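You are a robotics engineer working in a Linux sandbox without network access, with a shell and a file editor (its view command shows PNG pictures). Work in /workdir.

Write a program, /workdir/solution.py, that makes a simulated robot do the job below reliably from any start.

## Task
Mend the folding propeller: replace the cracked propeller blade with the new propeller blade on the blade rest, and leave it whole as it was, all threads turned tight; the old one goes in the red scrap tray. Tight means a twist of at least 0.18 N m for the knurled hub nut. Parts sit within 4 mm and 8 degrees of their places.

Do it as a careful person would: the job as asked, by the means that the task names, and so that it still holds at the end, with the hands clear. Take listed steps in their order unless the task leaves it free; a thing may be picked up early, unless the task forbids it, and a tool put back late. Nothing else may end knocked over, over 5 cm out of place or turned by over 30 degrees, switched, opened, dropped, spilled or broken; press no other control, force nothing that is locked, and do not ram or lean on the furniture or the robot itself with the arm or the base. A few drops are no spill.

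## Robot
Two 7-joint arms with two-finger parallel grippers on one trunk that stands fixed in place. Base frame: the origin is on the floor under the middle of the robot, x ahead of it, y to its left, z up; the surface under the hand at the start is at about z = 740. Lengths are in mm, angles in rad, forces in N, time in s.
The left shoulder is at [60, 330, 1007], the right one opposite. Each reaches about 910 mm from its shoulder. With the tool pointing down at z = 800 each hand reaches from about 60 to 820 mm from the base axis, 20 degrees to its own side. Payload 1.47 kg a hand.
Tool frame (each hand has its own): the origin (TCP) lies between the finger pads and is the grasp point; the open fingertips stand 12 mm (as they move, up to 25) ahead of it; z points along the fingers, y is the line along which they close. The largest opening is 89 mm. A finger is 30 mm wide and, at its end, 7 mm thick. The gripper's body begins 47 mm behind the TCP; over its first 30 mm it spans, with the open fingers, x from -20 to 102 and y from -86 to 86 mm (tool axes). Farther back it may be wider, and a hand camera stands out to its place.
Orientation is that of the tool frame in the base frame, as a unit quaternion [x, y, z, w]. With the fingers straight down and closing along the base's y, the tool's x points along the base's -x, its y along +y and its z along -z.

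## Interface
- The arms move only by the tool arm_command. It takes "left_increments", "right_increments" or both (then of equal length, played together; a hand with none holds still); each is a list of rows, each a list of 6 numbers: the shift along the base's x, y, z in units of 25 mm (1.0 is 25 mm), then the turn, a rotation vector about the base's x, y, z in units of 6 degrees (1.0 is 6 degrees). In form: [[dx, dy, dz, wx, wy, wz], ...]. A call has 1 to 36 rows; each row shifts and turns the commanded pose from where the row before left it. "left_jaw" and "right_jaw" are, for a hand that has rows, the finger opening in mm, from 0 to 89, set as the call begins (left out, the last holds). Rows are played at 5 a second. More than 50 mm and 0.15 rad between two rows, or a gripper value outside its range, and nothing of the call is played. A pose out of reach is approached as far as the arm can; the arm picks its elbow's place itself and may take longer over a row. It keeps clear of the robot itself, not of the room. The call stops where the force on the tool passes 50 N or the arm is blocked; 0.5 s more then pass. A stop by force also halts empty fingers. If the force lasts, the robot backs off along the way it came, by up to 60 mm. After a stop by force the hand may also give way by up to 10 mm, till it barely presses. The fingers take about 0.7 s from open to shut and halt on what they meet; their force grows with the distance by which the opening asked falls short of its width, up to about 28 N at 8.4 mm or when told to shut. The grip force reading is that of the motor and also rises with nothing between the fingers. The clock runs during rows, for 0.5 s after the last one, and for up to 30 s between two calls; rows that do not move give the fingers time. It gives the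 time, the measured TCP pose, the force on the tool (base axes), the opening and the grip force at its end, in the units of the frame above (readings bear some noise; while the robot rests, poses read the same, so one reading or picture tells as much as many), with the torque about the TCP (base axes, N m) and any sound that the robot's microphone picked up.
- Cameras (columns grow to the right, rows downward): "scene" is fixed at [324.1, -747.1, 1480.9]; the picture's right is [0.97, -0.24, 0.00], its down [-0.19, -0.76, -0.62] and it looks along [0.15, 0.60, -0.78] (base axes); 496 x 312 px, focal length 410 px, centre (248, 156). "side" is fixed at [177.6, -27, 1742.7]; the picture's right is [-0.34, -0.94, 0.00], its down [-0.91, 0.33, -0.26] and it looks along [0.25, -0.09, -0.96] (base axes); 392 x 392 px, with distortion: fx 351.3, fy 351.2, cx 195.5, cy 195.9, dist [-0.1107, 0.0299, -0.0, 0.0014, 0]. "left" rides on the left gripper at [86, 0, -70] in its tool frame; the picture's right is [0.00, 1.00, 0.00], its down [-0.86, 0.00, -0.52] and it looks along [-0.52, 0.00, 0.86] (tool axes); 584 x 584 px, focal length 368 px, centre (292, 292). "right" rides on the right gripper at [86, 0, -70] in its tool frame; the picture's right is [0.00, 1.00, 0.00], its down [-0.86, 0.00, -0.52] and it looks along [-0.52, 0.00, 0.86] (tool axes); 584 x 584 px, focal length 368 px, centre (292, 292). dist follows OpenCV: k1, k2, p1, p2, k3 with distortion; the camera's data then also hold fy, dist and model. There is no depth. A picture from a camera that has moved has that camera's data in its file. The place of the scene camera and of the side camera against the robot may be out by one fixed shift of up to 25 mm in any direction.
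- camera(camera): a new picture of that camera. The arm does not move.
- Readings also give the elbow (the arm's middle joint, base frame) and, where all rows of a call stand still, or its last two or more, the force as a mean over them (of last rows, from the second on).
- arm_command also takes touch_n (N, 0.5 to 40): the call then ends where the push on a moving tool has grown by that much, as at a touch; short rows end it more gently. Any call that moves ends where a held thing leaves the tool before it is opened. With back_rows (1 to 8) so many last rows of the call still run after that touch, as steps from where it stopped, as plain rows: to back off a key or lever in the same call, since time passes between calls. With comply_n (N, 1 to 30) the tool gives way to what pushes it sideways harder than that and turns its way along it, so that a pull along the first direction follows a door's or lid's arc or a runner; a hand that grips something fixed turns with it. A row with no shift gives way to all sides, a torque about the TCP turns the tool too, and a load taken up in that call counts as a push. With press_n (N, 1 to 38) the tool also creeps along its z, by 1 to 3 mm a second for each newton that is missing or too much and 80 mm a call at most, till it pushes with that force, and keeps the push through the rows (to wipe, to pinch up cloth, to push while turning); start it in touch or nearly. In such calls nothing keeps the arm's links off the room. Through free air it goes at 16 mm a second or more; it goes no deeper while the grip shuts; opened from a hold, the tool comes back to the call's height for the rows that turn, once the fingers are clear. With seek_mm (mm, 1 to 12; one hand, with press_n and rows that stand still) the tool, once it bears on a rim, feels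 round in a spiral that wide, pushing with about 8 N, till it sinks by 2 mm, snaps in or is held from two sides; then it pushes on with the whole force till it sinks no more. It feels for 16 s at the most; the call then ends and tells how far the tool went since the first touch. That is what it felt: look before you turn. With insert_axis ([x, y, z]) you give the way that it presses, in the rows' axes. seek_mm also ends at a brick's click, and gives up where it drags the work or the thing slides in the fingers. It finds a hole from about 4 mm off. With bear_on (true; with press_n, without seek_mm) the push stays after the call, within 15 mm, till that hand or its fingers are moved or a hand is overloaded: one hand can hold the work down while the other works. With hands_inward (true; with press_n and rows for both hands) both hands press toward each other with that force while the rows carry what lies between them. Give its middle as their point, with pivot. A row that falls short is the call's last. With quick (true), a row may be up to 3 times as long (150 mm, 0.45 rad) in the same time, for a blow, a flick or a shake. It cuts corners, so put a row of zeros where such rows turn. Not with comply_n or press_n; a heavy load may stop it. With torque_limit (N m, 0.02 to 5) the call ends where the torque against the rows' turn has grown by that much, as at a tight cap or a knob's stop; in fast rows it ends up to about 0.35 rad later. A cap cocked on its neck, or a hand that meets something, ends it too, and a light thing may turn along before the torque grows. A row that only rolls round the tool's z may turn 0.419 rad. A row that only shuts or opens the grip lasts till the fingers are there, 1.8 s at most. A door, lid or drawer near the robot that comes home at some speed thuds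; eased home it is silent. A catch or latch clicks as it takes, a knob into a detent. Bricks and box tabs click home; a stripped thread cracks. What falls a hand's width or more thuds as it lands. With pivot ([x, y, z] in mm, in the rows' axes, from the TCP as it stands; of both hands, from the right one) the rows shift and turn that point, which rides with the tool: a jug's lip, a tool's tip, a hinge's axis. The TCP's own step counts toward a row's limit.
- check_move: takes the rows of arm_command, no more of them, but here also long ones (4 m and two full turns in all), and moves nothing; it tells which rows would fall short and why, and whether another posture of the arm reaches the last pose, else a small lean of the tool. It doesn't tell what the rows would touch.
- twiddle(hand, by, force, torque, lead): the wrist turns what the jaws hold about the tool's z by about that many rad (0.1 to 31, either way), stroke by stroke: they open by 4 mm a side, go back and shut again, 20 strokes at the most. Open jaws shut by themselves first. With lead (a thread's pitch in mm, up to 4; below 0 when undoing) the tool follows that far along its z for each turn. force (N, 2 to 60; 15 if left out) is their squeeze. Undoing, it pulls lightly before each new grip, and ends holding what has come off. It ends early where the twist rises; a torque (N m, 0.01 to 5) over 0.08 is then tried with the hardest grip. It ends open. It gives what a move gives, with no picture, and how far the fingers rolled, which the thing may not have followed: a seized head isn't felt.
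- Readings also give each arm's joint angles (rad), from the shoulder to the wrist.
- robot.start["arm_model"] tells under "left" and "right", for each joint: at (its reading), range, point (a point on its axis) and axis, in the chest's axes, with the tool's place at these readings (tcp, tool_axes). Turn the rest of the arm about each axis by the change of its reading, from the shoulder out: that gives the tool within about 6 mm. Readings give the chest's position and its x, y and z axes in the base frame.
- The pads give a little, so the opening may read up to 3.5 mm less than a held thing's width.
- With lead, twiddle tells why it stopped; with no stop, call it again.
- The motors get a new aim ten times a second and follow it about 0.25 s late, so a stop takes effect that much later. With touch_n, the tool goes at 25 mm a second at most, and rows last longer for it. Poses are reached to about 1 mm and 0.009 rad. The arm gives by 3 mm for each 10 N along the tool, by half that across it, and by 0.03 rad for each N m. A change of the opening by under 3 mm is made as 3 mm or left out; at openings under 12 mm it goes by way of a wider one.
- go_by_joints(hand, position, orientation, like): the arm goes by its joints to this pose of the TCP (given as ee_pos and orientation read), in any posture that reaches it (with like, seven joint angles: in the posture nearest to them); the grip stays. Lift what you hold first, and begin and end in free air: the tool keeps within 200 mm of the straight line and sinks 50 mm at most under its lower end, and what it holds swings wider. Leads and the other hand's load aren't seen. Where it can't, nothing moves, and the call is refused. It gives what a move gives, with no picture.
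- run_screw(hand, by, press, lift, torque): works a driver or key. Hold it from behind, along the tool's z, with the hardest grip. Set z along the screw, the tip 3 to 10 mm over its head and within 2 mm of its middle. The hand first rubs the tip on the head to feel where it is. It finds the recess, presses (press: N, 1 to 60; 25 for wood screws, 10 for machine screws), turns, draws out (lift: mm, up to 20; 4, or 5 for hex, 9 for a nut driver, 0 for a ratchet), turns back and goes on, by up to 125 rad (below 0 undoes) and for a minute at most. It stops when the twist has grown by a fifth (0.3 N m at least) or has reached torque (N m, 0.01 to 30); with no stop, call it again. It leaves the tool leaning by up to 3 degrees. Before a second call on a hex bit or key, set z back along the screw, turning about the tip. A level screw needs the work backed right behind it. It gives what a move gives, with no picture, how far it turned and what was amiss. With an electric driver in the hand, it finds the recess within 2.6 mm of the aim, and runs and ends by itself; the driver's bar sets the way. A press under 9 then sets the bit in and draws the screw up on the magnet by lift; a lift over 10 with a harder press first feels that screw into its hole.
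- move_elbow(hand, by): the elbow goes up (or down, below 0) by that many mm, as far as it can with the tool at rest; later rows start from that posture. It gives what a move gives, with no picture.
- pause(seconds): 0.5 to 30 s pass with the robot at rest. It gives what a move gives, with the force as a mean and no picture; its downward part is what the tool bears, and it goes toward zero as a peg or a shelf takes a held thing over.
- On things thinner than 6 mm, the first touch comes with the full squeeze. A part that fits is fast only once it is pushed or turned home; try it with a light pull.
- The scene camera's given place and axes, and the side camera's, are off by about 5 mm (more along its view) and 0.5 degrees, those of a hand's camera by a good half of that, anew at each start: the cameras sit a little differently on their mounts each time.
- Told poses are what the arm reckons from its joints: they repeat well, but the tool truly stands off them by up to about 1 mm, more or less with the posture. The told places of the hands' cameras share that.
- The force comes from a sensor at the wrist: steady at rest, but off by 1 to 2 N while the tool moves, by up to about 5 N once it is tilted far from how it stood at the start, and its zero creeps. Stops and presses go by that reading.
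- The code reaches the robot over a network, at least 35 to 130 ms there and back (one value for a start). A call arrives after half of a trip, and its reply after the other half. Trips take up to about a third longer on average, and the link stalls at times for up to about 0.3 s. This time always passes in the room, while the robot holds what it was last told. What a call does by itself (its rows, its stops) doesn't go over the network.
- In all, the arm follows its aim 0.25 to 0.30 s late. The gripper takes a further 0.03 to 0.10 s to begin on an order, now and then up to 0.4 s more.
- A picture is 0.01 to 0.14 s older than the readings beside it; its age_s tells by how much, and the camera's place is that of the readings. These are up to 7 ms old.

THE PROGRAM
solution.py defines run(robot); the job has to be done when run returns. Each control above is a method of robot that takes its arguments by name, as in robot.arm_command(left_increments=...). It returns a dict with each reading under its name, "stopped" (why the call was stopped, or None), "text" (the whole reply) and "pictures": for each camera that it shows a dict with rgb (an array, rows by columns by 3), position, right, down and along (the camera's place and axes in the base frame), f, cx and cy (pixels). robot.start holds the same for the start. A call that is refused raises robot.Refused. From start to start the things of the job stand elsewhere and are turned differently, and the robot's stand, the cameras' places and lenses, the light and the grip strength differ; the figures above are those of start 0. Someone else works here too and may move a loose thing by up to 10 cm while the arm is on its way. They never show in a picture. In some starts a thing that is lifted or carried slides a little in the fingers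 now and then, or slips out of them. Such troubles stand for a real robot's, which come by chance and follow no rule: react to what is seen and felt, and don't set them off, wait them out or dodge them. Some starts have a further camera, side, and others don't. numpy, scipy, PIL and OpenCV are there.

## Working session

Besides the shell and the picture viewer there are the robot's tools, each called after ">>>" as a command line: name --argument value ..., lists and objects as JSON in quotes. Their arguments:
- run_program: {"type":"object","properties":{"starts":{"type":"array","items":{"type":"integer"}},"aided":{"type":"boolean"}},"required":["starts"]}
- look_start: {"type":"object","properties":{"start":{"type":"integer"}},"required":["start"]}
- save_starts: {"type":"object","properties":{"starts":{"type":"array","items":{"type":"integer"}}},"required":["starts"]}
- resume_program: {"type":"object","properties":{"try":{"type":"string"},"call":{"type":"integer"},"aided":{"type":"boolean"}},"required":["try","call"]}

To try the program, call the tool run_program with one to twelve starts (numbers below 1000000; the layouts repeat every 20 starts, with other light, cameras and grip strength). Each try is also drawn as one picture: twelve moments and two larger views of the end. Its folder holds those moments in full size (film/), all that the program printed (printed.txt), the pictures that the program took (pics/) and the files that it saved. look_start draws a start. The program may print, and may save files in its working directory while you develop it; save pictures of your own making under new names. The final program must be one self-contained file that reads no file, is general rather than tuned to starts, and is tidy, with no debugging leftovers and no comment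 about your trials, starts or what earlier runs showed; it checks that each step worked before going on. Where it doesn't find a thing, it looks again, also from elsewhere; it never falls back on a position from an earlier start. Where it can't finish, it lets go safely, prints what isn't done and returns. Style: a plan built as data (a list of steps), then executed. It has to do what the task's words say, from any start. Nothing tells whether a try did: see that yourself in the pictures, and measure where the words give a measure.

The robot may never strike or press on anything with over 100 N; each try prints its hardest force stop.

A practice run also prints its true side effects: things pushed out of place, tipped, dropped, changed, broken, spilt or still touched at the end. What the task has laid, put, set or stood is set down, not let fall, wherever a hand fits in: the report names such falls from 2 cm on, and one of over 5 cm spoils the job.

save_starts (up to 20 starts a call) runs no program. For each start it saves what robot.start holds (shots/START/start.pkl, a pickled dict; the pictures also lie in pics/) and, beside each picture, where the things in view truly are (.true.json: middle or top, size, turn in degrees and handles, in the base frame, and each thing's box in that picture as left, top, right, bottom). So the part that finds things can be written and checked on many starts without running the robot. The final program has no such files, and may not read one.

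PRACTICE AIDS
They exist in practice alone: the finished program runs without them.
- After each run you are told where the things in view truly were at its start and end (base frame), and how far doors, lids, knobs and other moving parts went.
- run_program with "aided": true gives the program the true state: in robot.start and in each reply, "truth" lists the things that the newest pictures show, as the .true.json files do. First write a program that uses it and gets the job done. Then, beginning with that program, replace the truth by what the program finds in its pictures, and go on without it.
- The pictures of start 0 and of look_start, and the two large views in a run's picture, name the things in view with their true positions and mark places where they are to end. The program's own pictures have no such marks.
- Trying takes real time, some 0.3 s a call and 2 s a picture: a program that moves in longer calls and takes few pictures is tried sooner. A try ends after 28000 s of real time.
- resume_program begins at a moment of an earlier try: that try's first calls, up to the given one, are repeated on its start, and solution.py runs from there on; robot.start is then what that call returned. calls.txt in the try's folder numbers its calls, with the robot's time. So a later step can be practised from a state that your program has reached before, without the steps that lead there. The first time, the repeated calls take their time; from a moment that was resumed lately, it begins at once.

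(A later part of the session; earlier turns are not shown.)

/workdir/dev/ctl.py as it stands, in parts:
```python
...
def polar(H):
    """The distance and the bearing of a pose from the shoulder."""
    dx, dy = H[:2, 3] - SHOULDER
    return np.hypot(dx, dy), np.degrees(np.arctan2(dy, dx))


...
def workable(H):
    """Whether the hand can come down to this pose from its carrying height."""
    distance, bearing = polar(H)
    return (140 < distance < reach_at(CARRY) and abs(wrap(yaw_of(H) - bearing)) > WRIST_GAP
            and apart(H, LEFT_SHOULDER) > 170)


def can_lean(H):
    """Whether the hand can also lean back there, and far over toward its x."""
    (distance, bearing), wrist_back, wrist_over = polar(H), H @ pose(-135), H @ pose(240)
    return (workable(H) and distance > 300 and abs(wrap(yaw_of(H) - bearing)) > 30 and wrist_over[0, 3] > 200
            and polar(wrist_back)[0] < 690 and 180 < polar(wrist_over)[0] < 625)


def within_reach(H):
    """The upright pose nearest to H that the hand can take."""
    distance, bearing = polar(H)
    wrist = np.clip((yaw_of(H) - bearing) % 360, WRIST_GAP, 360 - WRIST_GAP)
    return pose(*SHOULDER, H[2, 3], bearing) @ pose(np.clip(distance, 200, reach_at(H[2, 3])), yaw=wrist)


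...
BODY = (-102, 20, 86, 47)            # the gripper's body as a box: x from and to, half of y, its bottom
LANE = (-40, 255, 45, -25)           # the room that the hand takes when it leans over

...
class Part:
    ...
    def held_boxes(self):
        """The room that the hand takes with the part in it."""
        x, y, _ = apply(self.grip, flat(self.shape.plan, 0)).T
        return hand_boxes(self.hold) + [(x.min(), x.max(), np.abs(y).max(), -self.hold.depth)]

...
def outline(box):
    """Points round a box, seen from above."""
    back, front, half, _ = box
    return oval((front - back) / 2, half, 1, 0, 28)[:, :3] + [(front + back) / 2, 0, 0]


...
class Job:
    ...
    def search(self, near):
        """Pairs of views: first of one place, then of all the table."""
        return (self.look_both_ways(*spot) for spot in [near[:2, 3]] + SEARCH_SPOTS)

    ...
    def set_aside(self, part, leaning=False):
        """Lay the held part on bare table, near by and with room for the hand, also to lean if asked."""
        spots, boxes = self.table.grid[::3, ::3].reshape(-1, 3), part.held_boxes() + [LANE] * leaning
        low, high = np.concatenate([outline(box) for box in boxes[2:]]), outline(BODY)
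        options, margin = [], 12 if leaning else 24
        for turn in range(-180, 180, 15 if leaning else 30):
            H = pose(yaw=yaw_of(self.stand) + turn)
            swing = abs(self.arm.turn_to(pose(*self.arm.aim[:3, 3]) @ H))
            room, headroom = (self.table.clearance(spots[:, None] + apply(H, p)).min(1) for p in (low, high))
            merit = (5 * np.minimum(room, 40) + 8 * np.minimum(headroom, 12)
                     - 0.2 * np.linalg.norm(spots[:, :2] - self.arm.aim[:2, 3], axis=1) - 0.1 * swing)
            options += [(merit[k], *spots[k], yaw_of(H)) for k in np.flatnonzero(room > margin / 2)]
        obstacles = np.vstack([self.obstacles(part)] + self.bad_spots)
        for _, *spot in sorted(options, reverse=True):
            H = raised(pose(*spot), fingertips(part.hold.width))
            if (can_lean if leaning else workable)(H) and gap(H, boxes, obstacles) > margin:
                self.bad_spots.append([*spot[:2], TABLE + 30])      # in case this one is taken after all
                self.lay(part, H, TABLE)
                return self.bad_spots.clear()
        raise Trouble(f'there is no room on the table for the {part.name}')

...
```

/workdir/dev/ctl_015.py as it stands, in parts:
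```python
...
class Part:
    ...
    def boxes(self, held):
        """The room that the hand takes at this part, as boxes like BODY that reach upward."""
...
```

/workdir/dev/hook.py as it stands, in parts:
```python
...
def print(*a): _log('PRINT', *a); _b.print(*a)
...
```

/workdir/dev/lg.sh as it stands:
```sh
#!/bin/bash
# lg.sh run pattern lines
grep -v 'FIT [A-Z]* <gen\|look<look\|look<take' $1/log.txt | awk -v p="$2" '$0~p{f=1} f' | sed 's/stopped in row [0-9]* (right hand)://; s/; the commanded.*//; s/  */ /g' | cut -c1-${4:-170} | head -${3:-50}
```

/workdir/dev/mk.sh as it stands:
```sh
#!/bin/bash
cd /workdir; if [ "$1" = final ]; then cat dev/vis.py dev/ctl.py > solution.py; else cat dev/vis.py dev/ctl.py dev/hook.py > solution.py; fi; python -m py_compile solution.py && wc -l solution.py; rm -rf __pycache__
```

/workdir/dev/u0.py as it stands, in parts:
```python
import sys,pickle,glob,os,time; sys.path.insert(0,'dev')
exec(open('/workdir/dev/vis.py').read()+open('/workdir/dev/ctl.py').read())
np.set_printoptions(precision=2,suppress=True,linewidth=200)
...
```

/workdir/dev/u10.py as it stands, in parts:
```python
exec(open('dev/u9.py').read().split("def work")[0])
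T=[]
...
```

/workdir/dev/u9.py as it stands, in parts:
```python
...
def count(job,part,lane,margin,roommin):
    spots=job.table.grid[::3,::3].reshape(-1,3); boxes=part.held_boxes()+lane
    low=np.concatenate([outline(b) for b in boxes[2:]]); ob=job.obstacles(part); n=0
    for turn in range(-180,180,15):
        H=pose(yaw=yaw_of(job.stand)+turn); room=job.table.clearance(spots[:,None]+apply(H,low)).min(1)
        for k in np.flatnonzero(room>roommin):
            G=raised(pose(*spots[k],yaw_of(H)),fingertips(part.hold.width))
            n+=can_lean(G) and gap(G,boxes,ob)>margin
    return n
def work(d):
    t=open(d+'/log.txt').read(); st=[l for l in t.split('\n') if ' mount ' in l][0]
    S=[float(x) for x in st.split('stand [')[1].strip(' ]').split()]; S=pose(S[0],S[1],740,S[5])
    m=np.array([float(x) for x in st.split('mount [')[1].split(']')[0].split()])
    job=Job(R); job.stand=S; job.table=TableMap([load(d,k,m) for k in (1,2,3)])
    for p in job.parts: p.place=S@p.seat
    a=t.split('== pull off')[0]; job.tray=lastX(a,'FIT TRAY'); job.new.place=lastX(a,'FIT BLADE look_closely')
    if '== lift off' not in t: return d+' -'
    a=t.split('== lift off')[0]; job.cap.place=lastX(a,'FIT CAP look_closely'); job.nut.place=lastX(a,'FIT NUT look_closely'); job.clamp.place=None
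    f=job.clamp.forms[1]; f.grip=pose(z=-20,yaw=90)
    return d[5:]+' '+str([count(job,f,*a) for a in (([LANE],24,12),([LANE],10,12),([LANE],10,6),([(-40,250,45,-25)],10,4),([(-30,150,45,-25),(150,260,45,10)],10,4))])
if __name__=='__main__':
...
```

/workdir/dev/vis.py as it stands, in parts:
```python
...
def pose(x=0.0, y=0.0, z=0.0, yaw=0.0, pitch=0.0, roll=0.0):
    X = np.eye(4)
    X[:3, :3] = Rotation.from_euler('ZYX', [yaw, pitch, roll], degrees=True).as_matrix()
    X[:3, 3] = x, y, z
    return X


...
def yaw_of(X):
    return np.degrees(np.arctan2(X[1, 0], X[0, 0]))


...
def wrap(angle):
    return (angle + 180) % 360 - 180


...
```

```bash
cd /workdir; f(){ sed 's/stopped in row [0-9]* (right hand)://; s/; the commanded.*//; s/  */ /g' | cut -c1-${1:-170}; }; grep -v fitted runs/036_start9/log.txt | grep -B5 -A3 'PRINT.*\(met something\|blocked\)' | f; echo; grep -v fitted runs/036_start7/log.txt | grep -B4 'PRINT While' | f;  for s in 10 18; do echo; grep -v fitted runs/036_start$s/log.txt | grep -B4 'PRINT While' | f; done
```

```text
 FIT OVERTURNED_CLAMP look_closely pic35 s=0.90 col=0.99 X=[ 495.3 -672. 740.1 0.6 0.4 148.8] d=[1.4 0.3 0.1 0.6 0.4 0. ]
209 move<rise<travel<turn_over t=705 [ 496.4 -672.1 825.2 0.1 -0.1 148.9] F=[-0.3, 0.1, -0.5] w=60.1 j3=0.1 j7=-4 hardest press of base, trunk or arm so far: 69 N
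210 move<travel<turn_over<bring t=706 [ 504.1 -677.4 825.5 0.1 -0.1 148.9] F=[-0.1, 0.0, -0.4] w=60.1 j3=0.1 j7=-4 hardest press of base, trunk or arm so far: 69 N
211 move<turn_over<bring t=708 [ 503.9 -676.8 824.8 -0.2 -34.1 148.9] F=[-0.8, -0.6, -0.4] w=60.1 j3=0.1 j7=-5 hardest press of base, trunk or arm so far: 69 N
212 feel<close_in<turn_over<bring t=710 [ 504.2 -676.3 802.1 -0.2 -34. 148.9] F=[-0.7, -0.5, -0.3] w=60.1 j3=0.1 j7=-4 the arm was blocked
PRINT While trying to lift off the blade clamp: the fingers met something over the blade clamp.
213 move<rise<travel<look_from t=710 [ 505. -675.6 803.8 -0.3 -34.2 149. ] F=[-0.9, -0.5, -0.3] w=60.1 j3=0.1 j7=-4 the arm was blocked
PRINT While trying to lift off the blade clamp: the hand was stopped ( the arm was blocked
214 move<rise<travel<look_from t=712 [ 503.4 -674.2 886.9 -0.2 -34.1 149.1] F=[-0.3, -0.8, -0.3] w=60.1 j3=0.0 j7=-6 right hand out of reach, approached as far as the arm
215 look<glance_from<look_both_ways<<genexpr> t=712 [ 503.4 -674.2 886.9 -0.2 -34.1 149.1] F=[-0.3, -0.8, -0.3] w=60.1 j3=0.0 j7=-6 
 PIC 36

152 feel<close_in<turn_over<bring t=539 [ 571.9 -266.2 769.8 0.2 -34.1 -103.4] F=[0.4, 0.7, 0.7] w=41.6 j3=-0.0 j7=-40 
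153 set_opening<turn_over<bring t=541 [ 571.9 -266.2 769.9 0.2 -34.1 -103.4] F=[0.5, 1.0, 0.8] w=23.9 j3=-0.0 j7=-40 
155 set_opening<call<move<rise t=544 [ 571.6 -265.8 825.2 0.2 -34.1 -103.4] F=[0.6, 1.2, 0.6] w=41.6 j3=-0.0 j7=-43 
155 move<rise<turn_over<bring t=544 [ 571.6 -265.8 825.2 0.2 -34.1 -103.4] F=[0.6, 1.2, 0.6] w=41.6 j3=-0.0 j7=-43 
PRINT While trying to undo the hub nut: the hub nut slipped out of the fingers.
--
191 move<rise<travel<turn_over t=628 [ 569.9 -275.6 825.6 -0. 0.2 -103.3] F=[-0.1, 0.5, 0.4] w=60.0 j3=0.0 j7=-70 
192 move<travel<turn_over<bring t=629 [ 571.6 -266.7 825.4 -0.2 -0.4 -103.4] F=[-0.1, 0.3, 0.3] w=60.0 j3=0.0 j7=-68 
193 move<turn_over<bring t=630 [ 571.7 -266.7 826.2 0.2 -33.7 -103.7] F=[0.0, 1.1, 0.5] w=60.0 j3=-0.1 j7=-44 
194 feel<close_in<turn_over<bring t=634 [ 572.6 -265.8 780.2 0.2 -33.7 -103.7] F=[-0.4, 0.1, 0.4] w=60.0 j3=-0.1 j7=-41 the force on the tool changed by as much as was as
PRINT While trying to lift off the blade clamp: the fingers met something over the blade clamp.
--
309 feel<close_in<turn_over<start_thread t=884 [ 572. -264.9 777.8 0.2 -33.6 -103.5] F=[0.1, 1.2, 0.1] w=41.6 j3=0.1 j7=-37 the force on the tool changed by as much as wa
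310 move<close_in<turn_over<start_thread t=885 [ 572.5 -264.5 779.7 0.1 -33.7 -103.6] F=[0.0, 0.4, 0.0] w=41.6 j3=0.1 j7=-37 
311 set_opening<turn_over<start_thread t=887 [ 573.3 -263.2 781.5 0.3 -33.7 -103.7] F=[-0.1, 1.5, 4.1] w=0.0 j3=0.1 j7=-37 
312 set_opening<let_go<check_hold<turn_over t=888 [ 572.4 -264.6 780.4 0.4 -33.6 -103.6] F=[0.0, 0.8, 0.6] w=42.1 j3=0.1 j7=-37 
PRINT While trying to put the hub nut back: the fingers did not close on the hub nut.

122 move<travel<lay<set_aside t=464 [ 430.6 -597.5 914.3 -0.1 0.1 69.5] F=[0.5, 0.2, -0.4] w=25.8 j3=0.1 j7=75 hardest press of base, trunk or arm so far: 67 N
123 move<travel<lay<set_aside t=466 [ 430.5 -634.5 914.3 0. 0. 45.6] F=[0.4, 0.3, -0.1] w=25.8 j3=0.1 j7=95 hardest press of base, trunk or arm so far: 67 N
125 set_opening<call<move<travel t=469 [ 346.7 -635. 914.4 -0.1 0. 45.6] F=[0.4, -0.2, 0.4] w=42.2 j3=0.0 j7=87 hardest press of base, trunk or arm so far: 67 N
125 move<travel<lay<set_aside t=469 [ 346.7 -635. 914.4 -0.1 0. 45.6] F=[0.4, -0.2, 0.4] w=42.2 j3=0.0 j7=87 hardest press of base, trunk or arm so far: 67 N
PRINT While trying to undo the hub nut: the hub nut slipped out of the fingers.

 GRIP hub nut [ 0.1 0.2 -25.8 -0.1 -0.2 0. ]
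386 move<travel<look_from<put_on t=1077 [ 430. -545.4 914.7 0. 0.2 -179.2] F=[1.5, 0.9, -0.2] w=24.4 j3=-0.0 j7=-31 hardest press of base, trunk or arm so far: 53 N
388 set_opening<call<move<travel t=1080 [ 429.8 -425. 914.3 -0.1 -0.1 -157.2] F=[1.4, 0.9, 0.0] w=42.0 j3=0.1 j7=-38 hardest press of base, trunk or arm so far: 53 N
388 move<travel<look_from<put_on t=1080 [ 429.8 -425. 914.3 -0.1 -0.1 -157.2] F=[1.4, 0.9, 0.0] w=42.0 j3=0.1 j7=-38 hardest press of base, trunk or arm so far: 53 N
PRINT While trying to put the hub nut back: the hub nut slipped out of the fingers.
```

```bash
cd /workdir; f(){ sed 's/stopped in row [0-9]* (right hand)://; s/; the commanded.*//; s/  */ /g; s/hardest press of base, trunk or arm so far/PRESS/' | cut -c1-${1:-200}; }; for d in runs/0[123]*; do [ -f $d/log.txt ] || continue; if grep -q 'hardest press' $d/log.txt; then echo "$d max $(grep -o 'arm so far: [0-9]*' $d/log.txt | tail -1)"; grep -v '^  *[A-Z]\|^[A-Z=]' $d/log.txt | grep -B1 -m1 'hardest press' | f; fi; done
```

```text
runs/034_start12 max arm so far: 75
187 move<turn_over<bring t=631 [ 450.6 4.8 809.8 -0.6 75.9 -126.9] F=[-0.1, -0.1, -0.9] w=24.1 j3=0.5 j7=-31 
188 feel<turn_over<bring t=632 [ 451.1 4.7 806.5 0.5 76. -125.9] F=[-0.3, -0.1, -1.1] w=24.1 j3=0.5 j7=-32 the arm was blocked (forearm on something outside)
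runs/036_start10 max arm so far: 67
 57 move<turn_over<bring t=123 [ 408. 75.3 811. -0.3 75.9 -119.5] F=[-0.1, -0.6, 0.6] w=43.9 j3=0.1 j7=-6 
 58 feel<turn_over<bring t=126 [ 409.6 75.6 797.3 0.8 76.2 -118.6] F=[0.1, -0.8, 0.7] w=43.9 j3=0.1 j7=-7 the arm was blocked (forearm on something outside)
runs/036_start18 max arm so far: 53
 98 move<turn_over<bring t=226 [ 462.7 -28.4 810.9 0.1 76.2 -156.9] F=[0.0, 0.4, 0.1] w=42.3 j3=-0.9 j7=59 
 99 feel<turn_over<bring t=232 [ 463.4 -28.9 789.1 0.4 76.5 -156.8] F=[0.2, 0.5, -0.1] w=42.3 j3=-0.8 j7=60 the arm was blocked (hand on something outside)
runs/036_start9 max arm so far: 69
184 move<turn_over<bring t=644 [ 475.5 -659.1 810.2 0.6 76.3 149.2] F=[2.0, -0.8, -0.1] w=44.1 j3=0.4 j7=-21 
185 feel<turn_over<bring t=646 [ 475.2 -658.9 819. 1.2 76.4 149.8] F=[1.8, -0.5, -0.1] w=44.1 j3=0.4 j7=-20 the arm was blocked (forearm on something outside)
```

```bash
cd /workdir; python - <<'E'
c=open('dev/ctl.py').read()
old=c[c.index('def can_lean'):c.index('def within_reach')]
c=c.replace(old,'''def can_lean(H):
    """Whether the hand can also lean far over toward its x there, with the forearm clear of the table."""
    (distance, bearing), wrist = polar(H), H @ pose(240)
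    return (workable(H) and 300 < distance < 650 and 30 < abs(wrap(yaw_of(H) - bearing)) < 115
            and wrist[0, 3] > 200 and polar(wrist)[0] < 630)


''')
open('dev/ctl.py','w').write(c)
s=open('dev/u9.py').read()
s=s.replace("f.grip=pose(z=-20,yaw=90)","f.grip=pose(z=-25)").replace("(([LANE],24,12),([LANE],10,12),([LANE],10,6),([(-40,250,45,-25)],10,4),([(-30,150,45,-25),(150,260,45,10)],10,4))","(([LANE],12,6),)").replace("[count(job,f,*a)","[int(count(job,f,*a))")
open('dev/u9.py','w').write(s)
E
python dev/u9.py | tr '\n' ' '; python - <<'E'
import glob,re,numpy as np
for d in sorted(glob.glob('/workdir/runs/03[1-6]*')):
    try: L=open(d+'/log.txt').read().split('\n')
    except: continue
    seen=set()
    for l in L:
        if 'feel<turn_over' in l or ('turn_over' in l and ('blocked' in l or 'out of reach' in l)):
            v=[float(x) for x in re.search(r't=\d+ \[(.*?)\]',l).group(1).split()]
            dx,dy=v[0]-60,v[1]+330; b=np.degrees(np.arctan2(dy,dx)); rel=(v[5]-b+180)%360-180
            k=(round(v[0]/30),round(v[1]/30),round(v[5]/20)); bad='blocked' in l or 'out of reach' in l
            if not bad and (k in seen or v[4]<70 or abs(rel)<100): continue
            seen.add(k); print(d[14:],np.round(v[:3]),'lean',round(v[4]),'dist',round(np.hypot(dx,dy)),'rel',round(rel),re.search(r'j3=\S+',l).group(0),'BAD'*bad)
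E
```

```text
028_start120 [258] 028_start121 [564] 026_start82 [1740] 026_start83 [434] 026_start84 [715] 026_start85 [980] 026_start86 [107] 026_start87 [1207] 026_start88 [309] 028_start89 [180] 028_start90 [1052] 028_start91 [2018] 028_start92 [116] 028_start93 [1651] 028_start94 [361] 028_start95 [1026] 028_start96 [1389] 026_start97 [1732] 028_start98 [573] 028_start99 [4] 031_start11 [ 374. -632.  773.] lean 76 dist 435 rel 112 j3=-0.7 
031_start14 [ 654. -131.  773.] lean 76 dist 627 rel -105 j3=1.2 
031_start3 [ 582. -108.  774.] lean 76 dist 567 rel -110 j3=0.8 
032_start12 [ 335. -698.  773.] lean 76 dist 459 rel 107 j3=-0.4 
032_start3 [582. -94. 773.] lean 76 dist 573 rel -111 j3=0.8 
032_start3 [ 580. -415.  773.] lean 76 dist 527 rel 102 j3=-0.6 
032_start5 [ 428. -535.  774.] lean 76 dist 421 rel -106 j3=-0.1 
034_start12 [ 523. -673.  771.] lean 76 dist 576 rel -135 j3=0.5 
034_start12 [451.   5. 806.] lean 76 dist 515 rel -166 j3=0.5 BAD
034_start12 [ 339. -694.  773.] lean 76 dist 459 rel 106 j3=-0.6 
034_start2 [ 517. -118.  773.] lean 76 dist 504 rel -130 j3=0.8 
034_start2 [ 504. -166.  773.] lean 76 dist 473 rel -126 j3=0.7 
034_start4 [485.  50. 773.] lean 75 dist 570 rel -126 j3=1.1 
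034_start6 [ 421. -700.  774.] lean 76 dist 517 rel 107 j3=-0.2 
035_start1 [335.  -8. 773.] lean 76 dist 424 rel -149 j3=1.0 
035_start2 [ 517. -107.  773.] lean 76 dist 508 rel -132 j3=0.9 
035_start2 [ 490. -236.  773.] lean 76 dist 440 rel -118 j3=0.3 
035_start4 [485.  37. 774.] lean 76 dist 562 rel -126 j3=1.1 
035_start4 [ 504. -115.  773.] lean 76 dist 493 rel -126 j3=0.9 
035_start4 [515. -81. 773.] lean 76 dist 519 rel -130 j3=1.2 
035_start8 [502.  40. 774.] lean 76 dist 576 rel -113 j3=1.0 
036_start10 [410.  76. 797.] lean 76 dist 535 rel -168 j3=0.1 BAD
036_start10 [411.  77. 806.] lean 76 dist 537 rel -168 j3=0.3 BAD
036_start15 [ 344. -141.  773.] lean 76 dist 341 rel -102 j3=-0.2 
036_start16 [474.  51. 773.] lean 76 dist 562 rel -128 j3=1.2 
036_start18 [463. -29. 774.] lean 76 dist 503 rel 166 j3=0.2 
036_start18 [463. -29. 789.] lean 76 dist 503 rel 166 j3=-0.8 BAD
036_start7 [ 569. -144.  773.] lean 76 dist 542 rel -108 j3=1.0 
036_start7 [ 581. -178.  773.] lean 76 dist 543 rel -105 j3=1.0 
036_start9 [ 475. -659.  819.] lean 76 dist 530 rel -172 j3=0.4 BAD
036_start9 [ 504. -676.  802.] lean -34 dist 563 rel -173 j3=0.1 BAD
036_start9 [ 474. -660.  807.] lean 76 dist 529 rel -173 j3=0.6 BAD
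```

```bash
cd /workdir; python - <<'E'
c=open('dev/ctl.py').read()
def rep(s,a,b):
    assert s.count(a)==1,(a,s.count(a)); return s.replace(a,b)
c=rep(c,"bearing)) < 115","bearing)) < 130")
c=rep(c,"LANE = (-40, 255, 45, -25)           # the room that the hand takes when it leans over","LANE = [(-130, -40, 40, 0), (-40, 255, 45, -25)]     # the room for the hand to lean back and lean over")
c=rep(c,"part.held_boxes() + [LANE] * leaning","part.held_boxes() + LANE * leaning")
c=rep(c,"for box in boxes[2:]]), outline(BODY)","for box in boxes if box[3] < 0]), outline(BODY)")
open('dev/ctl.py','w').write(c)
s=open('dev/u9.py').read()
s=s.replace("(([LANE],12,6),)","((LANE,12,6),)").replace("for b in boxes[2:]","for b in boxes if b[3]<0")
open('dev/u9.py','w').write(s)
E
python dev/u9.py | tr '\n' ' '; dev/mk.sh && cat dev/drophook.py >> solution.py
```

```text
028_start120 [307] 028_start121 [682] 026_start82 [1963] 026_start83 [482] 026_start84 [854] 026_start85 [1111] 026_start86 [109] 026_start87 [1341] 026_start88 [316] 028_start89 [218] 028_start90 [1209] 028_start91 [2387] 028_start92 [131] 028_start93 [1849] 028_start94 [350] 028_start95 [983] 028_start96 [1639] 026_start97 [2060] 028_start98 [717] 028_start99 [4] 1434 solution.py
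```

>>> run_program --starts '[200,201,202,203,204,205,206,207]' --aided true

```text
start 200: the program ran to its end; ended at 929 s after 305 calls; force stops 0; side effects: none; picture: runs/037_start200/film.png
truly, at the start (base frame, mm): motor stand middle [456.0, -118.0, 795.0], turned -82.0 degrees; propeller blade middle [375.0, -393.0, 753.0], turned -88.0 degrees; propeller blade middle [441.0, -12.0, 804.0], turned 98.0 degrees; blade clamp middle [456.0, -118.0, 817.0], turned -82.0 degrees; spinner cap middle [456.0, -118.0, 842.0], turned -82.0 degrees; cracked propeller blade middle [470.0, -224.0, 804.0], turned -82.0 degrees; red scrap tray top [395.0, 152.0, 744.0], turned -78.0 degrees; red scrap tray middle [395.0, 152.0, 755.0], turned -78.0 degrees; blade rest middle [375.0, -398.0, 751.0], turned -88.0 degrees; leaflet middle [780.0, -247.0, 873.0], turned -90.0 degrees
truly, at the end (base frame, mm): motor stand middle [455.0, -118.0, 795.0], turned -82.0 degrees; propeller blade middle [470.0, -223.0, 804.0], turned -82.0 degrees; propeller blade middle [442.0, -13.0, 804.0], turned 98.0 degrees; blade clamp middle [456.0, -119.0, 817.0], turned -82.0 degrees; spinner cap middle [455.0, -118.0, 842.0], turned -83.0 degrees; cracked propeller blade middle [387.0, 149.0, 748.0], turned -82.0 degrees; red scrap tray top [395.0, 152.0, 744.0], turned -78.0 degrees; red scrap tray middle [395.0, 152.0, 755.0], turned -78.0 degrees; leaflet middle [780.0, -247.0, 873.0], turned -90.0 degrees; blade rest middle [376.0, -398.0, 751.0], turned -89.0 degrees
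DROP cracked blade [398.  139.1 914.6]
While trying to put the cracked blade in the scrap tray: the cracked blade slipped out of the fingers.
DROP new blade [ 373.2 -313.9  871.3]
While trying to put the new blade on its pin: the new blade slipped out of the fingers.
The propeller is mended, and the cracked blade is in the scrap tray.

start 201: the program ran to its end; ended at 850 s after 267 calls; force stops 0; side effects: none; picture: runs/037_start201/film.png
truly, at the start (base frame, mm): motor stand middle [540.0, -175.0, 795.0], turned -70.0 degrees; propeller blade middle [334.0, -400.0, 751.0], turned -89.0 degrees; propeller blade middle [504.0, -75.0, 804.0], turned 110.0 degrees; blade clamp middle [540.0, -175.0, 817.0], turned -70.0 degrees; spinner cap middle [540.0, -175.0, 842.0], turned -70.0 degrees; cracked propeller blade middle [576.0, -275.0, 804.0], turned -70.0 degrees; red scrap tray top [316.0, 225.0, 744.0], turned -85.0 degrees; blade rest middle [369.0, -362.0, 751.0], turned -103.0 degrees; red scrap tray middle [316.0, 225.0, 755.0], turned -85.0 degrees; leaflet middle [756.0, -106.0, 873.0], turned -91.0 degrees; chequered cloth middle [788.0, 269.0, 768.0], its own corners [[675.0, 327.0, 747.0], [690.0, 249.0, 743.0], [851.0, 146.0, 749.0], [941.0, 263.0, 756.0]], 20% lying open; orange t-shirt middle [754.0, -558.0, 786.0], its own corners (two of the hem, then the upper outer ends) [[852.0, -601.0, 742.0], [820.0, -583.0, 741.0], [851.0, -519.0, 770.0], [850.0, -533.0, 744.0]], the middle of its top edge [695.0, -537.0, 819.0], 12% lying open
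truly, at the end (base frame, mm): motor stand middle [540.0, -175.0, 795.0], turned -70.0 degrees; propeller blade middle [575.0, -275.0, 804.0], turned -71.0 degrees; propeller blade middle [505.0, -75.0, 804.0], turned 110.0 degrees; blade clamp middle [540.0, -176.0, 817.0], turned -71.0 degrees; spinner cap middle [540.0, -175.0, 842.0], turned -71.0 degrees; cracked propeller blade middle [316.0, 223.0, 748.0], turned -86.0 degrees; red scrap tray top [316.0, 225.0, 744.0], turned -85.0 degrees; leaflet middle [756.0, -106.0, 873.0], turned -91.0 degrees; blade rest middle [370.0, -363.0, 751.0], turned -103.0 degrees
DROP cracked blade [ 550.5 -200.   915.5]
While trying to put the cracked blade in the scrap tray: the cracked blade slipped out of the fingers.
The propeller is mended, and the cracked blade is in the scrap tray.

start 202: the program ran to its end; ended at 1932 s after 768 calls; force stops 0; side effects: none; picture: runs/037_start202/film.png
truly, at the start (base frame, mm): motor stand middle [343.0, -52.0, 795.0], turned -106.0 degrees; propeller blade middle [330.0, -268.0, 753.0], turned -99.0 degrees; propeller blade middle [372.0, 51.0, 804.0], turned 74.0 degrees; blade clamp middle [343.0, -52.0, 817.0], turned -106.0 degrees; spinner cap middle [343.0, -52.0, 842.0], turned -106.0 degrees; cracked propeller blade middle [314.0, -154.0, 804.0], turned -106.0 degrees; red scrap tray top [347.0, 217.0, 744.0], turned -80.0 degrees; red scrap tray middle [347.0, 217.0, 755.0], turned -80.0 degrees; blade rest middle [328.0, -274.0, 751.0], turned -99.0 degrees; leaflet middle [761.0, -41.0, 873.0], turned -95.0 degrees
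truly, at the end (base frame, mm): motor stand middle [343.0, -52.0, 795.0], turned -106.0 degrees; propeller blade middle [314.0, -154.0, 800.0], turned -106.0 degrees; propeller blade middle [373.0, 50.0, 800.0], turned 73.0 degrees; blade clamp middle [441.0, 0.0, 747.0], turned -105.0 degrees; knurled hub nut middle [535.0, -170.0, 747.0], turned 157.0 degrees; spinner cap middle [512.0, -40.0, 763.0], turned -161.0 degrees; cracked propeller blade middle [344.0, 216.0, 748.0], turned -84.0 degrees; red scrap tray top [347.0, 218.0, 744.0], turned -80.0 degrees; leaflet middle [761.0, -41.0, 873.0], turned -95.0 degrees; blade rest middle [332.0, -276.0, 751.0], turned -106.0 degrees; orange t-shirt middle [754.0, -508.0, 786.0], its own corners (two of the hem, then the upper outer ends) [[852.0, -551.0, 742.0], [820.0, -533.0, 741.0], [850.0, -469.0, 770.0], [850.0, -483.0, 744.0]], the middle of its top edge [695.0, -487.0, 819.0], 12% lying open
DROP hub nut [374.1 -46.6 914.7]
While trying to undo the hub nut: the hub nut slipped out of the fingers.
DROP cracked blade [336.5 -78.9 924.6]
While trying to put the cracked blade in the scrap tray: the cracked blade slipped out of the fingers.
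While trying to put the cracked blade in the scrap tray: the cracked blade slipped out of the fingers.
DROP new blade [ 352.9 -193.2  871.5]
While trying to put the new blade on its pin: the new blade slipped out of the fingers.
DROP blade clamp [437.7  -9.6 913.5]
While trying to put the blade clamp back: the blade clamp slipped out of the fingers.
While trying to put the blade clamp back: the blade clamp is nowhere to be seen.
While trying to put the blade clamp back: the blade clamp is nowhere to be seen.
While trying to put the blade clamp back: the blade clamp is nowhere to be seen.
While trying to put the blade clamp back: the blade clamp is nowhere to be seen.
While trying to put the blade clamp back: the blade clamp is nowhere to be seen.
While trying to put the blade clamp back: the blade clamp is nowhere to be seen.
While trying to put the blade clamp back: the blade clamp is nowhere to be seen.
Not done: put the blade clamp back; put the hub nut back; tighten the hub nut; snap the spinner cap back on.

start 203: the program ran to its end; ended at 921 s after 288 calls; force stops 0; side effects: none; picture: runs/037_start203/film.png
truly, at the start (base frame, mm): motor stand middle [414.0, -231.0, 795.0], turned -87.0 degrees; propeller blade middle [406.0, -477.0, 753.0], turned -116.0 degrees; propeller blade middle [409.0, -124.0, 804.0], turned 93.0 degrees; blade clamp middle [414.0, -231.0, 817.0], turned -87.0 degrees; spinner cap middle [414.0, -231.0, 842.0], turned -87.0 degrees; cracked propeller blade middle [419.0, -337.0, 804.0], turned -87.0 degrees; red scrap tray top [362.0, 43.0, 744.0], turned -87.0 degrees; red scrap tray middle [362.0, 43.0, 755.0], turned -87.0 degrees; blade rest middle [403.0, -482.0, 751.0], turned -116.0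 degrees
truly, at the end (base frame, mm): motor stand middle [414.0, -231.0, 795.0], turned -87.0 degrees; propeller blade middle [420.0, -337.0, 804.0], turned -86.0 degrees; propeller blade middle [409.0, -125.0, 804.0], turned 93.0 degrees; blade clamp middle [414.0, -231.0, 817.0], turned -87.0 degrees; spinner cap middle [414.0, -231.0, 842.0], turned -87.0 degrees; cracked propeller blade middle [362.0, 41.0, 748.0], turned -87.0 degrees; red scrap tray top [362.0, 43.0, 744.0], turned -87.0 degrees; blade rest middle [403.0, -482.0, 751.0], turned -116.0 degrees; red scrap tray middle [362.0, 43.0, 755.0], turned -87.0 degrees; leaflet middle [787.0, -345.0, 873.0], turned -96.0 degrees
DROP hub nut [ 556.5 -107.5  914.6]
While trying to undo the hub nut: the hub nut slipped out of the fingers.
DROP cracked blade [ 413.9 -259.6  876.2]
While trying to put the cracked blade in the scrap tray: the cracked blade slipped out of the fingers.
DROP blade clamp [543.  -24.4 860.4]
While trying to put the blade clamp back: the blade clamp slipped out of the fingers.
The propeller is mended, and the cracked blade is in the scrap tray.

start 204: the program ran to its end; ended at 1431 s after 516 calls; force stops 0; side effects: none; picture: runs/037_start204/film.png
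truly, at the start (base frame, mm): motor stand middle [334.0, -205.0, 795.0], turned -100.0 degrees; propeller blade middle [291.0, -423.0, 753.0], turned -61.0 degrees; propeller blade middle [353.0, -100.0, 804.0], turned 80.0 degrees; blade clamp middle [334.0, -205.0, 817.0], turned -100.0 degrees; spinner cap middle [334.0, -205.0, 842.0], turned -100.0 degrees; cracked propeller blade middle [315.0, -310.0, 804.0], turned -100.0 degrees; red scrap tray top [286.0, 44.0, 744.0], turned -97.0 degrees; blade rest middle [293.0, -428.0, 751.0], turned -61.0 degrees; red scrap tray middle [286.0, 44.0, 755.0], turned -97.0 degrees; leaflet middle [700.0, -228.0, 873.0], turned -110.0 degrees
truly, at the end (base frame, mm): 
DROP spinner cap [ 484.5 -119.7  905.4]
While trying to pull off the spinner cap: the spinner cap slipped out of the fingers.
DROP blade clamp [ 353.4 -178.1  913.7]
While trying to lift off the blade clamp: the blade clamp slipped out of the fingers.
While trying to lift off the blade clamp: the blade clamp does not stay where it is put.
While trying to lift off the blade clamp: the blade clamp is nowhere to be seen.
While trying to lift off the blade clamp: the blade clamp is nowhere to be seen.
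While trying to lift off the blade clamp: the blade clamp is nowhere to be seen.
While trying to lift off the blade clamp: the blade clamp is nowhere to be seen.
While trying to lift off the blade clamp: the blade clamp is nowhere to be seen.
While trying to lift off the blade clamp: the blade clamp is nowhere to be seen.
Not done: lift off the blade clamp; make room over the scrap tray; put the cracked blade in the scrap tray; put the new blade on its pin; set the new blade straight; set the other blade straight; put the blade clamp back; put the hub nut back; tighten the hub nut; snap the spinner cap back on.

start 205: the program ran to its end; ended at 954 s after 301 calls; force stops 0; side effects: none; picture: runs/037_start205/film.png
truly, at the start (base frame, mm): motor stand middle [506.0, -180.0, 795.0], turned -89.0 degrees; propeller blade middle [276.0, -357.0, 753.0], turned -106.0 degrees; propeller blade middle [504.0, -74.0, 804.0], turned 91.0 degrees; blade clamp middle [506.0, -180.0, 817.0], turned -89.0 degrees; spinner cap middle [506.0, -180.0, 842.0], turned -89.0 degrees; cracked propeller blade middle [507.0, -287.0, 804.0], turned -89.0 degrees; red scrap tray top [273.0, 174.0, 744.0], turned -97.0 degrees; blade rest middle [274.0, -362.0, 751.0], turned -106.0 degrees; leaflet middle [739.0, -90.0, 873.0], turned -88.0 degrees; red scrap tray middle [273.0, 174.0, 755.0], turned -97.0 degrees; chequered cloth middle [738.0, 269.0, 768.0], its own corners [[625.0, 327.0, 747.0], [640.0, 249.0, 743.0], [801.0, 146.0, 749.0], [891.0, 263.0, 756.0]], 20% lying open
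truly, at the end (base frame, mm): motor stand middle [505.0, -180.0, 795.0], turned -89.0 degrees; propeller blade middle [508.0, -287.0, 804.0], turned -89.0 degrees; propeller blade middle [504.0, -74.0, 804.0], turned 91.0 degrees; blade clamp middle [505.0, -180.0, 817.0], turned -89.0 degrees; spinner cap middle [505.0, -180.0, 842.0], turned -89.0 degrees; cracked propeller blade middle [272.0, 172.0, 748.0], turned -97.0 degrees; red scrap tray top [273.0, 174.0, 744.0], turned -97.0 degrees; leaflet middle [739.0, -90.0, 873.0], turned -88.0 degrees; blade rest middle [274.0, -362.0, 751.0], turned -107.0 degrees
DROP cracked blade [ 506.5 -206.4  875.2]
While trying to put the cracked blade in the scrap tray: the cracked blade slipped out of the fingers.
DROP blade clamp [449.2  71.5 847.9]
While trying to put the blade clamp back: the blade clamp slipped out of the fingers.
While trying to put the blade clamp back: the blade clamp slipped out of the fingers.
The propeller is mended, and the cracked blade is in the scrap tray.

start 206: the program ran to its end; ended at 1109 s after 356 calls; force stops 0; side effects: none; picture: runs/037_start206/film.png
truly, at the start (base frame, mm): motor stand middle [598.0, -174.0, 795.0], turned -103.0 degrees; propeller blade middle [348.0, -337.0, 744.0], turned -120.0 degrees; propeller blade middle [622.0, -70.0, 804.0], turned 77.0 degrees; blade clamp middle [598.0, -174.0, 817.0], turned -103.0 degrees; spinner cap middle [598.0, -174.0, 842.0], turned -103.0 degrees; cracked propeller blade middle [574.0, -277.0, 804.0], turned -103.0 degrees; red scrap tray top [388.0, 74.0, 744.0], turned -90.0 degrees; red scrap tray middle [388.0, 74.0, 755.0], turned -90.0 degrees; blade rest middle [400.0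, -463.0, 751.0], turned -115.0 degrees
truly, at the end (base frame, mm): motor stand middle [598.0, -174.0, 795.0], turned -103.0 degrees; propeller blade middle [573.0, -277.0, 804.0], turned -103.0 degrees; propeller blade middle [622.0, -70.0, 804.0], turned 77.0 degrees; blade clamp middle [598.0, -174.0, 817.0], turned -103.0 degrees; spinner cap middle [598.0, -174.0, 842.0], turned -178.0 degrees; cracked propeller blade middle [387.0, 75.0, 748.0], turned 91.0 degrees; red scrap tray top [388.0, 74.0, 744.0], turned -90.0 degrees; leaflet middle [817.0, -291.0, 873.0], turned -96.0 degrees; red scrap tray middle [388.0, 74.0, 755.0], turned -90.0 degrees; blade rest middle [400.0, -463.0, 751.0], turned -115.0 degrees
While trying to undo the hub nut: the hub nut slipped out of the fingers.
DROP cracked blade [ 591.7 -200.   849.3]
While trying to put the cracked blade in the scrap tray: the cracked blade slipped out of the fingers.
DROP blade clamp [ 470.8 -612.8  796.5]
While trying to put the blade clamp back: the blade clamp slipped out of the fingers.
DROP hub nut [ 428.1 -142.   840.9]
While trying to put the hub nut back: the hub nut slipped out of the fingers.
DROP spinner cap [592.2  60.2 805.1]
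While trying to snap the spinner cap back on: the spinner cap slipped out of the fingers.
The propeller is mended, and the cracked blade is in the scrap tray.

start 207: the program ran to its end; ended at 982 s after 309 calls; force stops 0; side effects: none; picture: runs/037_start207/film.png
truly, at the start (base frame, mm): motor stand middle [384.0, -132.0, 795.0], turned -103.0 degrees; propeller blade middle [407.0, -381.0, 753.0], turned -92.0 degrees; propeller blade middle [408.0, -29.0, 804.0], turned 77.0 degrees; blade clamp middle [384.0, -132.0, 817.0], turned -103.0 degrees; spinner cap middle [384.0, -132.0, 842.0], turned -103.0 degrees; cracked propeller blade middle [359.0, -236.0, 804.0], turned -103.0 degrees; red scrap tray top [392.0, 135.0, 744.0], turned -70.0 degrees; blade rest middle [406.0, -386.0, 751.0], turned -92.0 degrees; red scrap tray middle [392.0, 135.0, 755.0], turned -70.0 degrees
truly, at the end (base frame, mm): motor stand middle [383.0, -133.0, 795.0], turned -103.0 degrees; propeller blade middle [357.0, -236.0, 804.0], turned -105.0 degrees; propeller blade middle [409.0, -30.0, 804.0], turned 76.0 degrees; blade clamp middle [383.0, -133.0, 817.0], turned -103.0 degrees; spinner cap middle [383.0, -133.0, 842.0], turned -161.0 degrees; cracked propeller blade middle [379.0, 140.0, 748.0], turned -74.0 degrees; red scrap tray top [392.0, 135.0, 744.0], turned -70.0 degrees; blade rest middle [406.0, -386.0, 751.0], turned -92.0 degrees; red scrap tray middle [392.0, 135.0, 755.0], turned -70.0 degrees
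DROP spinner cap [ 406.7 -131.   915.6]
While trying to pull off the spinner cap: the spinner cap slipped out of the fingers.
DROP hub nut [ 532.5 -106.1  914.6]
While trying to undo the hub nut: the hub nut slipped out of the fingers.
DROP cracked blade [374.7 -55.3 915.3]
While trying to put the cracked blade in the scrap tray: the cracked blade slipped out of the fingers.
The propeller is mended, and the cracked blade is in the scrap tray.
```

```bash
cd /workdir; dev/lg.sh runs/037_start202 'DROP blade clamp' 4000 150 | grep -v 'fitted' | grep 'FIT\|PIC\|PRINT' | head -14; dev/lg.sh runs/037_start202 'DROP blade clamp' 4000 150 | grep fitted | head -400 | sort -t= -k2 -r | uniq -w 60 | head -8; echo; dev/lg.sh runs/037_start204 'DROP blade clamp' 4000 150 | grep -v 'fitted' | grep 'FIT\|PRINT\|feel<turn\|feel<lay\|set_opening<take\|GRIP' | head -40
```

```text
PRINT While trying to put the blade clamp back: the blade clamp slipped out of the fingers.
 PIC 59
 PIC 60
 PIC 61
 FIT OVERTURNED_CLAMP look_closely pic61 s=0.39 col=0.16 X=[ 441.1 -11.7 747.7 -1.4 -1.7 -105.2] d=[-1.5 -0.9 3.3 -2.7 0.1 -1.8]
 PIC 62
 FIT OVERTURNED_CLAMP look_closely pic62 s=0.39 col=0.12 X=[ 445.1 -34.5 760.6 -0.4 -2.7 -103.9] d=[-0.6 2.4 -1.1 0.6 1.7 0.6]
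 PIC 63
 PIC 64
 PIC 65
 FIT OVERTURNED_CLAMP look_closely pic65 s=0.79 col=0.13 X=[ 442.1 0.5 733.8 0.8 -0.6 -105.2] d=[-8.6 -1.7 -6.1 -0.5 0.5 -0.9]
 PIC 66
 FIT OVERTURNED_CLAMP look_closely pic66 s=0.41 col=0.03 X=[448. -31.3 752.9 9.7 -8.1 -93.1] d=[-3.6 5.6 -7.7 12.3 -3. 11.2]
 PIC 67
 FIT CLAMP fitted pic68 s=0.92 col=1.00 X=[442.1 -0.1 739.9 0.9 0.5 74.1] d=[ 6.7 2.7 -10.4 5.1 -3.2 -1.5]
 FIT CLAMP fitted pic68 s=0.92 col=1.00 X=[442. -0.1 739.8 1.3 0.5 74.3] d=[-0.2 0.5 -0.2 1.3 0.6 4.3]
 FIT CLAMP fitted pic68 s=0.92 col=1.00 X=[442. -0. 739.8 1.3 0.5 74.3] d=[0. 0. 0. 0. 0. 0.]
 FIT CLAMP fitted pic93 s=0.91 col=1.00 X=[442.1 0.3 739.5 1.3 0.3 74.3] d=[-1.7 0.4 -0.5 1.3 0.4 4.3]
 FIT OVERTURNED_CLAMP fitted pic68 s=0.90 col=1.00 X=[442.1 0.1 733.4 0.4 0.5 74.4] d=[-4.3 2.6 -7.7 5.4 13.1 3.6]
 FIT OVERTURNED_CLAMP fitted pic68 s=0.90 col=1.00 X=[442. 0. 733.5 1. 0.7 74. ] d=[ 0.6 5.5 -14.1 8.3 -2.2 3.8]
 FIT CLAMP fitted pic74 s=0.86 col=1.00 X=[442.9 -0.4 738.9 -2.6 0.5 74. ] d=[ 0.5 -0.6 -1.1 -2.6 0.4 4. ]
 FIT CLAMP fitted pic74 s=0.86 col=1.00 X=[442.8 -0.3 739.1 -1.9 0.1 74.1] d=[ -0.8 -2.3 -15.9 -1.9 -0. 4.1]

PRINT While trying to lift off the blade clamp: the blade clamp slipped out of the fingers.
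 FIT OVERTURNED_CLAMP look_closely pic25 s=0.89 col=1.00 X=[ 452.4 -162.6 739. 0.2 -0.5 -62. ] d=[ 5.9 -3.1 7.7 -1.8 -2.4 -0.8]
 FIT OVERTURNED_CLAMP look_closely pic26 s=0.88 col=0.64 X=[ 451.4 -161.4 738.7 0.3 0.5 -62.1] d=[-1.6 -0.3 -0.3 0.1 1. -0.1]
113 set_opening<take<bring t=434 [ 451.9 -161.5 764.5 -0.1 0.1 117.7] F=[-0.3, 0.1, -0.7] w=43.9 j3=0.2 j7=91 
120 feel<lay<set_aside<turn_over t=458 [472.1 156. 764.2 0.1 -0.2 -70.3] F=[-0.2, 0.1, -0.3] w=43.9 j3=0.5 j7=-43 the force on the tool changed by as 
 FIT OVERTURNED_CLAMP look_closely pic27 s=0.86 col=0.13 X=[470.1 158.1 738.4 -0.2 -0.8 109.5] d=[ 3.1 1.2 -1.6 -0.2 -0.8 -0.3]
PRINT While trying to lift off the blade clamp: the blade clamp does not stay where it is put.
 FIT OVERTURNED_CLAMP look_closely pic28 s=0.86 col=0.14 X=[470.1 158. 738.3 -0.1 -0.8 109.5] d=[ 3. 1.2 -1.7 -0.1 -0.8 -0.3]
 FIT OVERTURNED_CLAMP look_closely pic31 s=0.86 col=0.21 X=[470.2 158.3 738.3 0.1 -0.8 109.5] d=[ 1.7 -0. -1. 0.4 -1.4 -0.1]
 FIT OVERTURNED_CLAMP look_closely pic32 s=0.86 col=0.23 X=[470.4 158.2 738.6 -0.2 -0.7 109.5] d=[ 1.6 -0.1 -0.6 0.1 -1.2 -0.1]
 FIT CLAMP look_closely pic33 s=0.68 col=0.27 X=[470.2 157.9 744.5 -0.4 -0.8 109.6] d=[ 1.4 0.1 -0.9 0.4 -0. -0.1]
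 FIT CLAMP look_closely pic34 s=0.67 col=0.27 X=[470.2 158.1 744.4 -0.3 -0.8 109.6] d=[ 1.5 0.1 -1. 0.4 -0. -0.1]
 FIT OVERTURNED_CLAMP look_closely pic39 s=0.85 col=0.28 X=[470.1 158.1 738.2 -0.1 -0.9 109.5] d=[-2. 1.4 1.9 0.4 -0.9 0.2]
 FIT OVERTURNED_CLAMP look_closely pic40 s=0.86 col=0.25 X=[470.3 158.2 738.3 -0. -0.8 109.5] d=[ 0. 0.2 0.1 0.1 -1.2 0.5]
 FIT CLAMP look_closely pic41 s=0.66 col=0.30 X=[470.4 158.1 744.5 -0.3 -0.8 109.5] d=[-2.7 1.5 2.9 0.4 -0.6 0.1]
 FIT CLAMP look_closely pic42 s=0.66 col=0.27 X=[470.1 157.9 744.5 0.4 -0.5 109.5] d=[ 3.6 -1.3 -3.8 -0.6 -1.6 1.5]
 FIT OVERTURNED_CLAMP look_closely pic45 s=0.86 col=0.21 X=[470.2 158.3 738.6 -0.2 -0.8 109.6] d=[ 1.8 1.1 1.2 3.4 -1.7 0.2]
 FIT OVERTURNED_CLAMP look_closely pic46 s=0.86 col=0.21 X=[470.1 158.2 738.5 -0.1 -0.7 109.5] d=[ 1.7 1.2 1.1 3.4 -1.6 0.2]
 FIT CLAMP look_closely pic47 s=0.66 col=0.23 X=[470.4 158. 744.7 -1.8 -0.5 109.7] d=[ 1.4 0.8 1.4 3.6 -1.4 0.3]
 FIT CLAMP look_closely pic48 s=0.65 col=0.26 X=[470.2 158.1 744.7 -1.9 -0.6 109.6] d=[ 1.5 0.9 1.5 3.5 -1.5 0.3]
PRINT While trying to lift off the blade clamp: the blade clamp is nowhere to be seen.
 FIT OVERTURNED_CLAMP look_closely pic55 s=0.86 col=0.19 X=[470.4 158.2 738.3 -0.1 -0.8 109.5] d=[ 3.1 0.9 -1.7 -0.1 -0.8 -0.3]
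 FIT OVERTURNED_CLAMP look_closely pic58 s=0.86 col=0.23 X=[470.1 158.2 738.5 -0. -0.8 109.5] d=[ 1.5 0.2 -0.7 0.3 -1.5 -0.1]
 FIT OVERTURNED_CLAMP look_closely pic59 s=0.86 col=0.23 X=[470.1 158.1 738.3 0.1 -0.8 109.5] d=[ 1.5 0.2 -0.9 0.4 -1.5 -0.2]
 FIT CLAMP look_closely pic60 s=0.67 col=0.28 X=[470.4 157.7 744.5 -0.3 -0.7 109.5] d=[ 1. 0. -0.8 0.2 -0.4 -0.1]
 FIT CLAMP look_closely pic61 s=0.66 col=0.27 X=[470.3 157.9 744.5 -0.1 -0.8 109.6] d=[ 1.2 0.1 -0.8 0.4 -0.5 -0.1]
 FIT OVERTURNED_CLAMP look_closely pic66 s=0.87 col=0.23 X=[470.3 158. 738.2 -0.1 -0.7 109.6] d=[ 2.8 -0.8 -2.4 -0.7 -1.6 1. ]
 FIT OVERTURNED_CLAMP look_closely pic67 s=0.87 col=0.27 X=[470.1 157.9 738.2 -0. -0.8 109.5] d=[-0.6 1. 1. 0.1 -1. 0.4]
 FIT CLAMP look_closely pic68 s=0.66 col=0.29 X=[470.4 157.9 744.5 0.2 -0.7 109.5] d=[ 1.8 -0.4 -1.5 -0.1 -1.4 0.8]
 FIT CLAMP look_closely pic69 s=0.67 col=0.28 X=[470.1 158.2 744.4 -0. -0.8 109.6] d=[-1.1 1.4 1.9 0.4 -0.9 0.3]
 FIT OVERTURNED_CLAMP look_closely pic72 s=0.86 col=0.19 X=[470.2 158.3 738.3 -0.2 -0.8 109.6] d=[ 1.7 1.1 0.1 2.9 -1.8 0.3]
 FIT OVERTURNED_CLAMP look_closely pic73 s=0.85 col=0.20 X=[470.1 158.3 738.2 -0.1 -0.8 109.5] d=[ 1.8 1.2 -0. 3. -1.8 0.3]
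 FIT CLAMP look_closely pic74 s=0.66 col=0.25 X=[470.3 158. 744.7 -1.7 -0.6 109.7] d=[ 1.3 0.9 0.6 2.9 -1.9 0.4]
 FIT CLAMP look_closely pic75 s=0.66 col=0.26 X=[470.3 158. 744.7 -1.7 -0.6 109.7] d=[ 1.3 0.9 0.6 3. -1.9 0.4]
PRINT While trying to lift off the blade clamp: the blade clamp is nowhere to be seen.
 FIT OVERTURNED_CLAMP look_closely pic82 s=0.87 col=0.17 X=[470.2 158.1 738.4 0.2 -0.8 109.6] d=[ 3.1 1.2 -1.6 0.2 -0.8 -0.3]
 FIT OVERTURNED_CLAMP look_closely pic85 s=0.86 col=0.23 X=[470.2 158. 738.4 0. -0.8 109.5] d=[ 1.2 0.3 -0.8 -0. -0.8 -0.1]
 FIT OVERTURNED_CLAMP look_closely pic86 s=0.85 col=0.23 X=[470.3 158. 738.3 -0. -0.8 109.5] d=[ 1.2 0.2 -0.9 -0.1 -0.8 -0.1]
 FIT CLAMP look_closely pic87 s=0.65 col=0.27 X=[470.3 158.1 744.5 -0.1 -0.8 109.6] d=[ 1.4 0.2 -0.8 0.1 0.4 -0. ]
 FIT CLAMP look_closely pic88 s=0.64 col=0.27 X=[470.3 158.1 744.5 -0.1 -0.8 109.5] d=[ 1.4 0.2 -0.8 0.1 0.4 -0.1]
```

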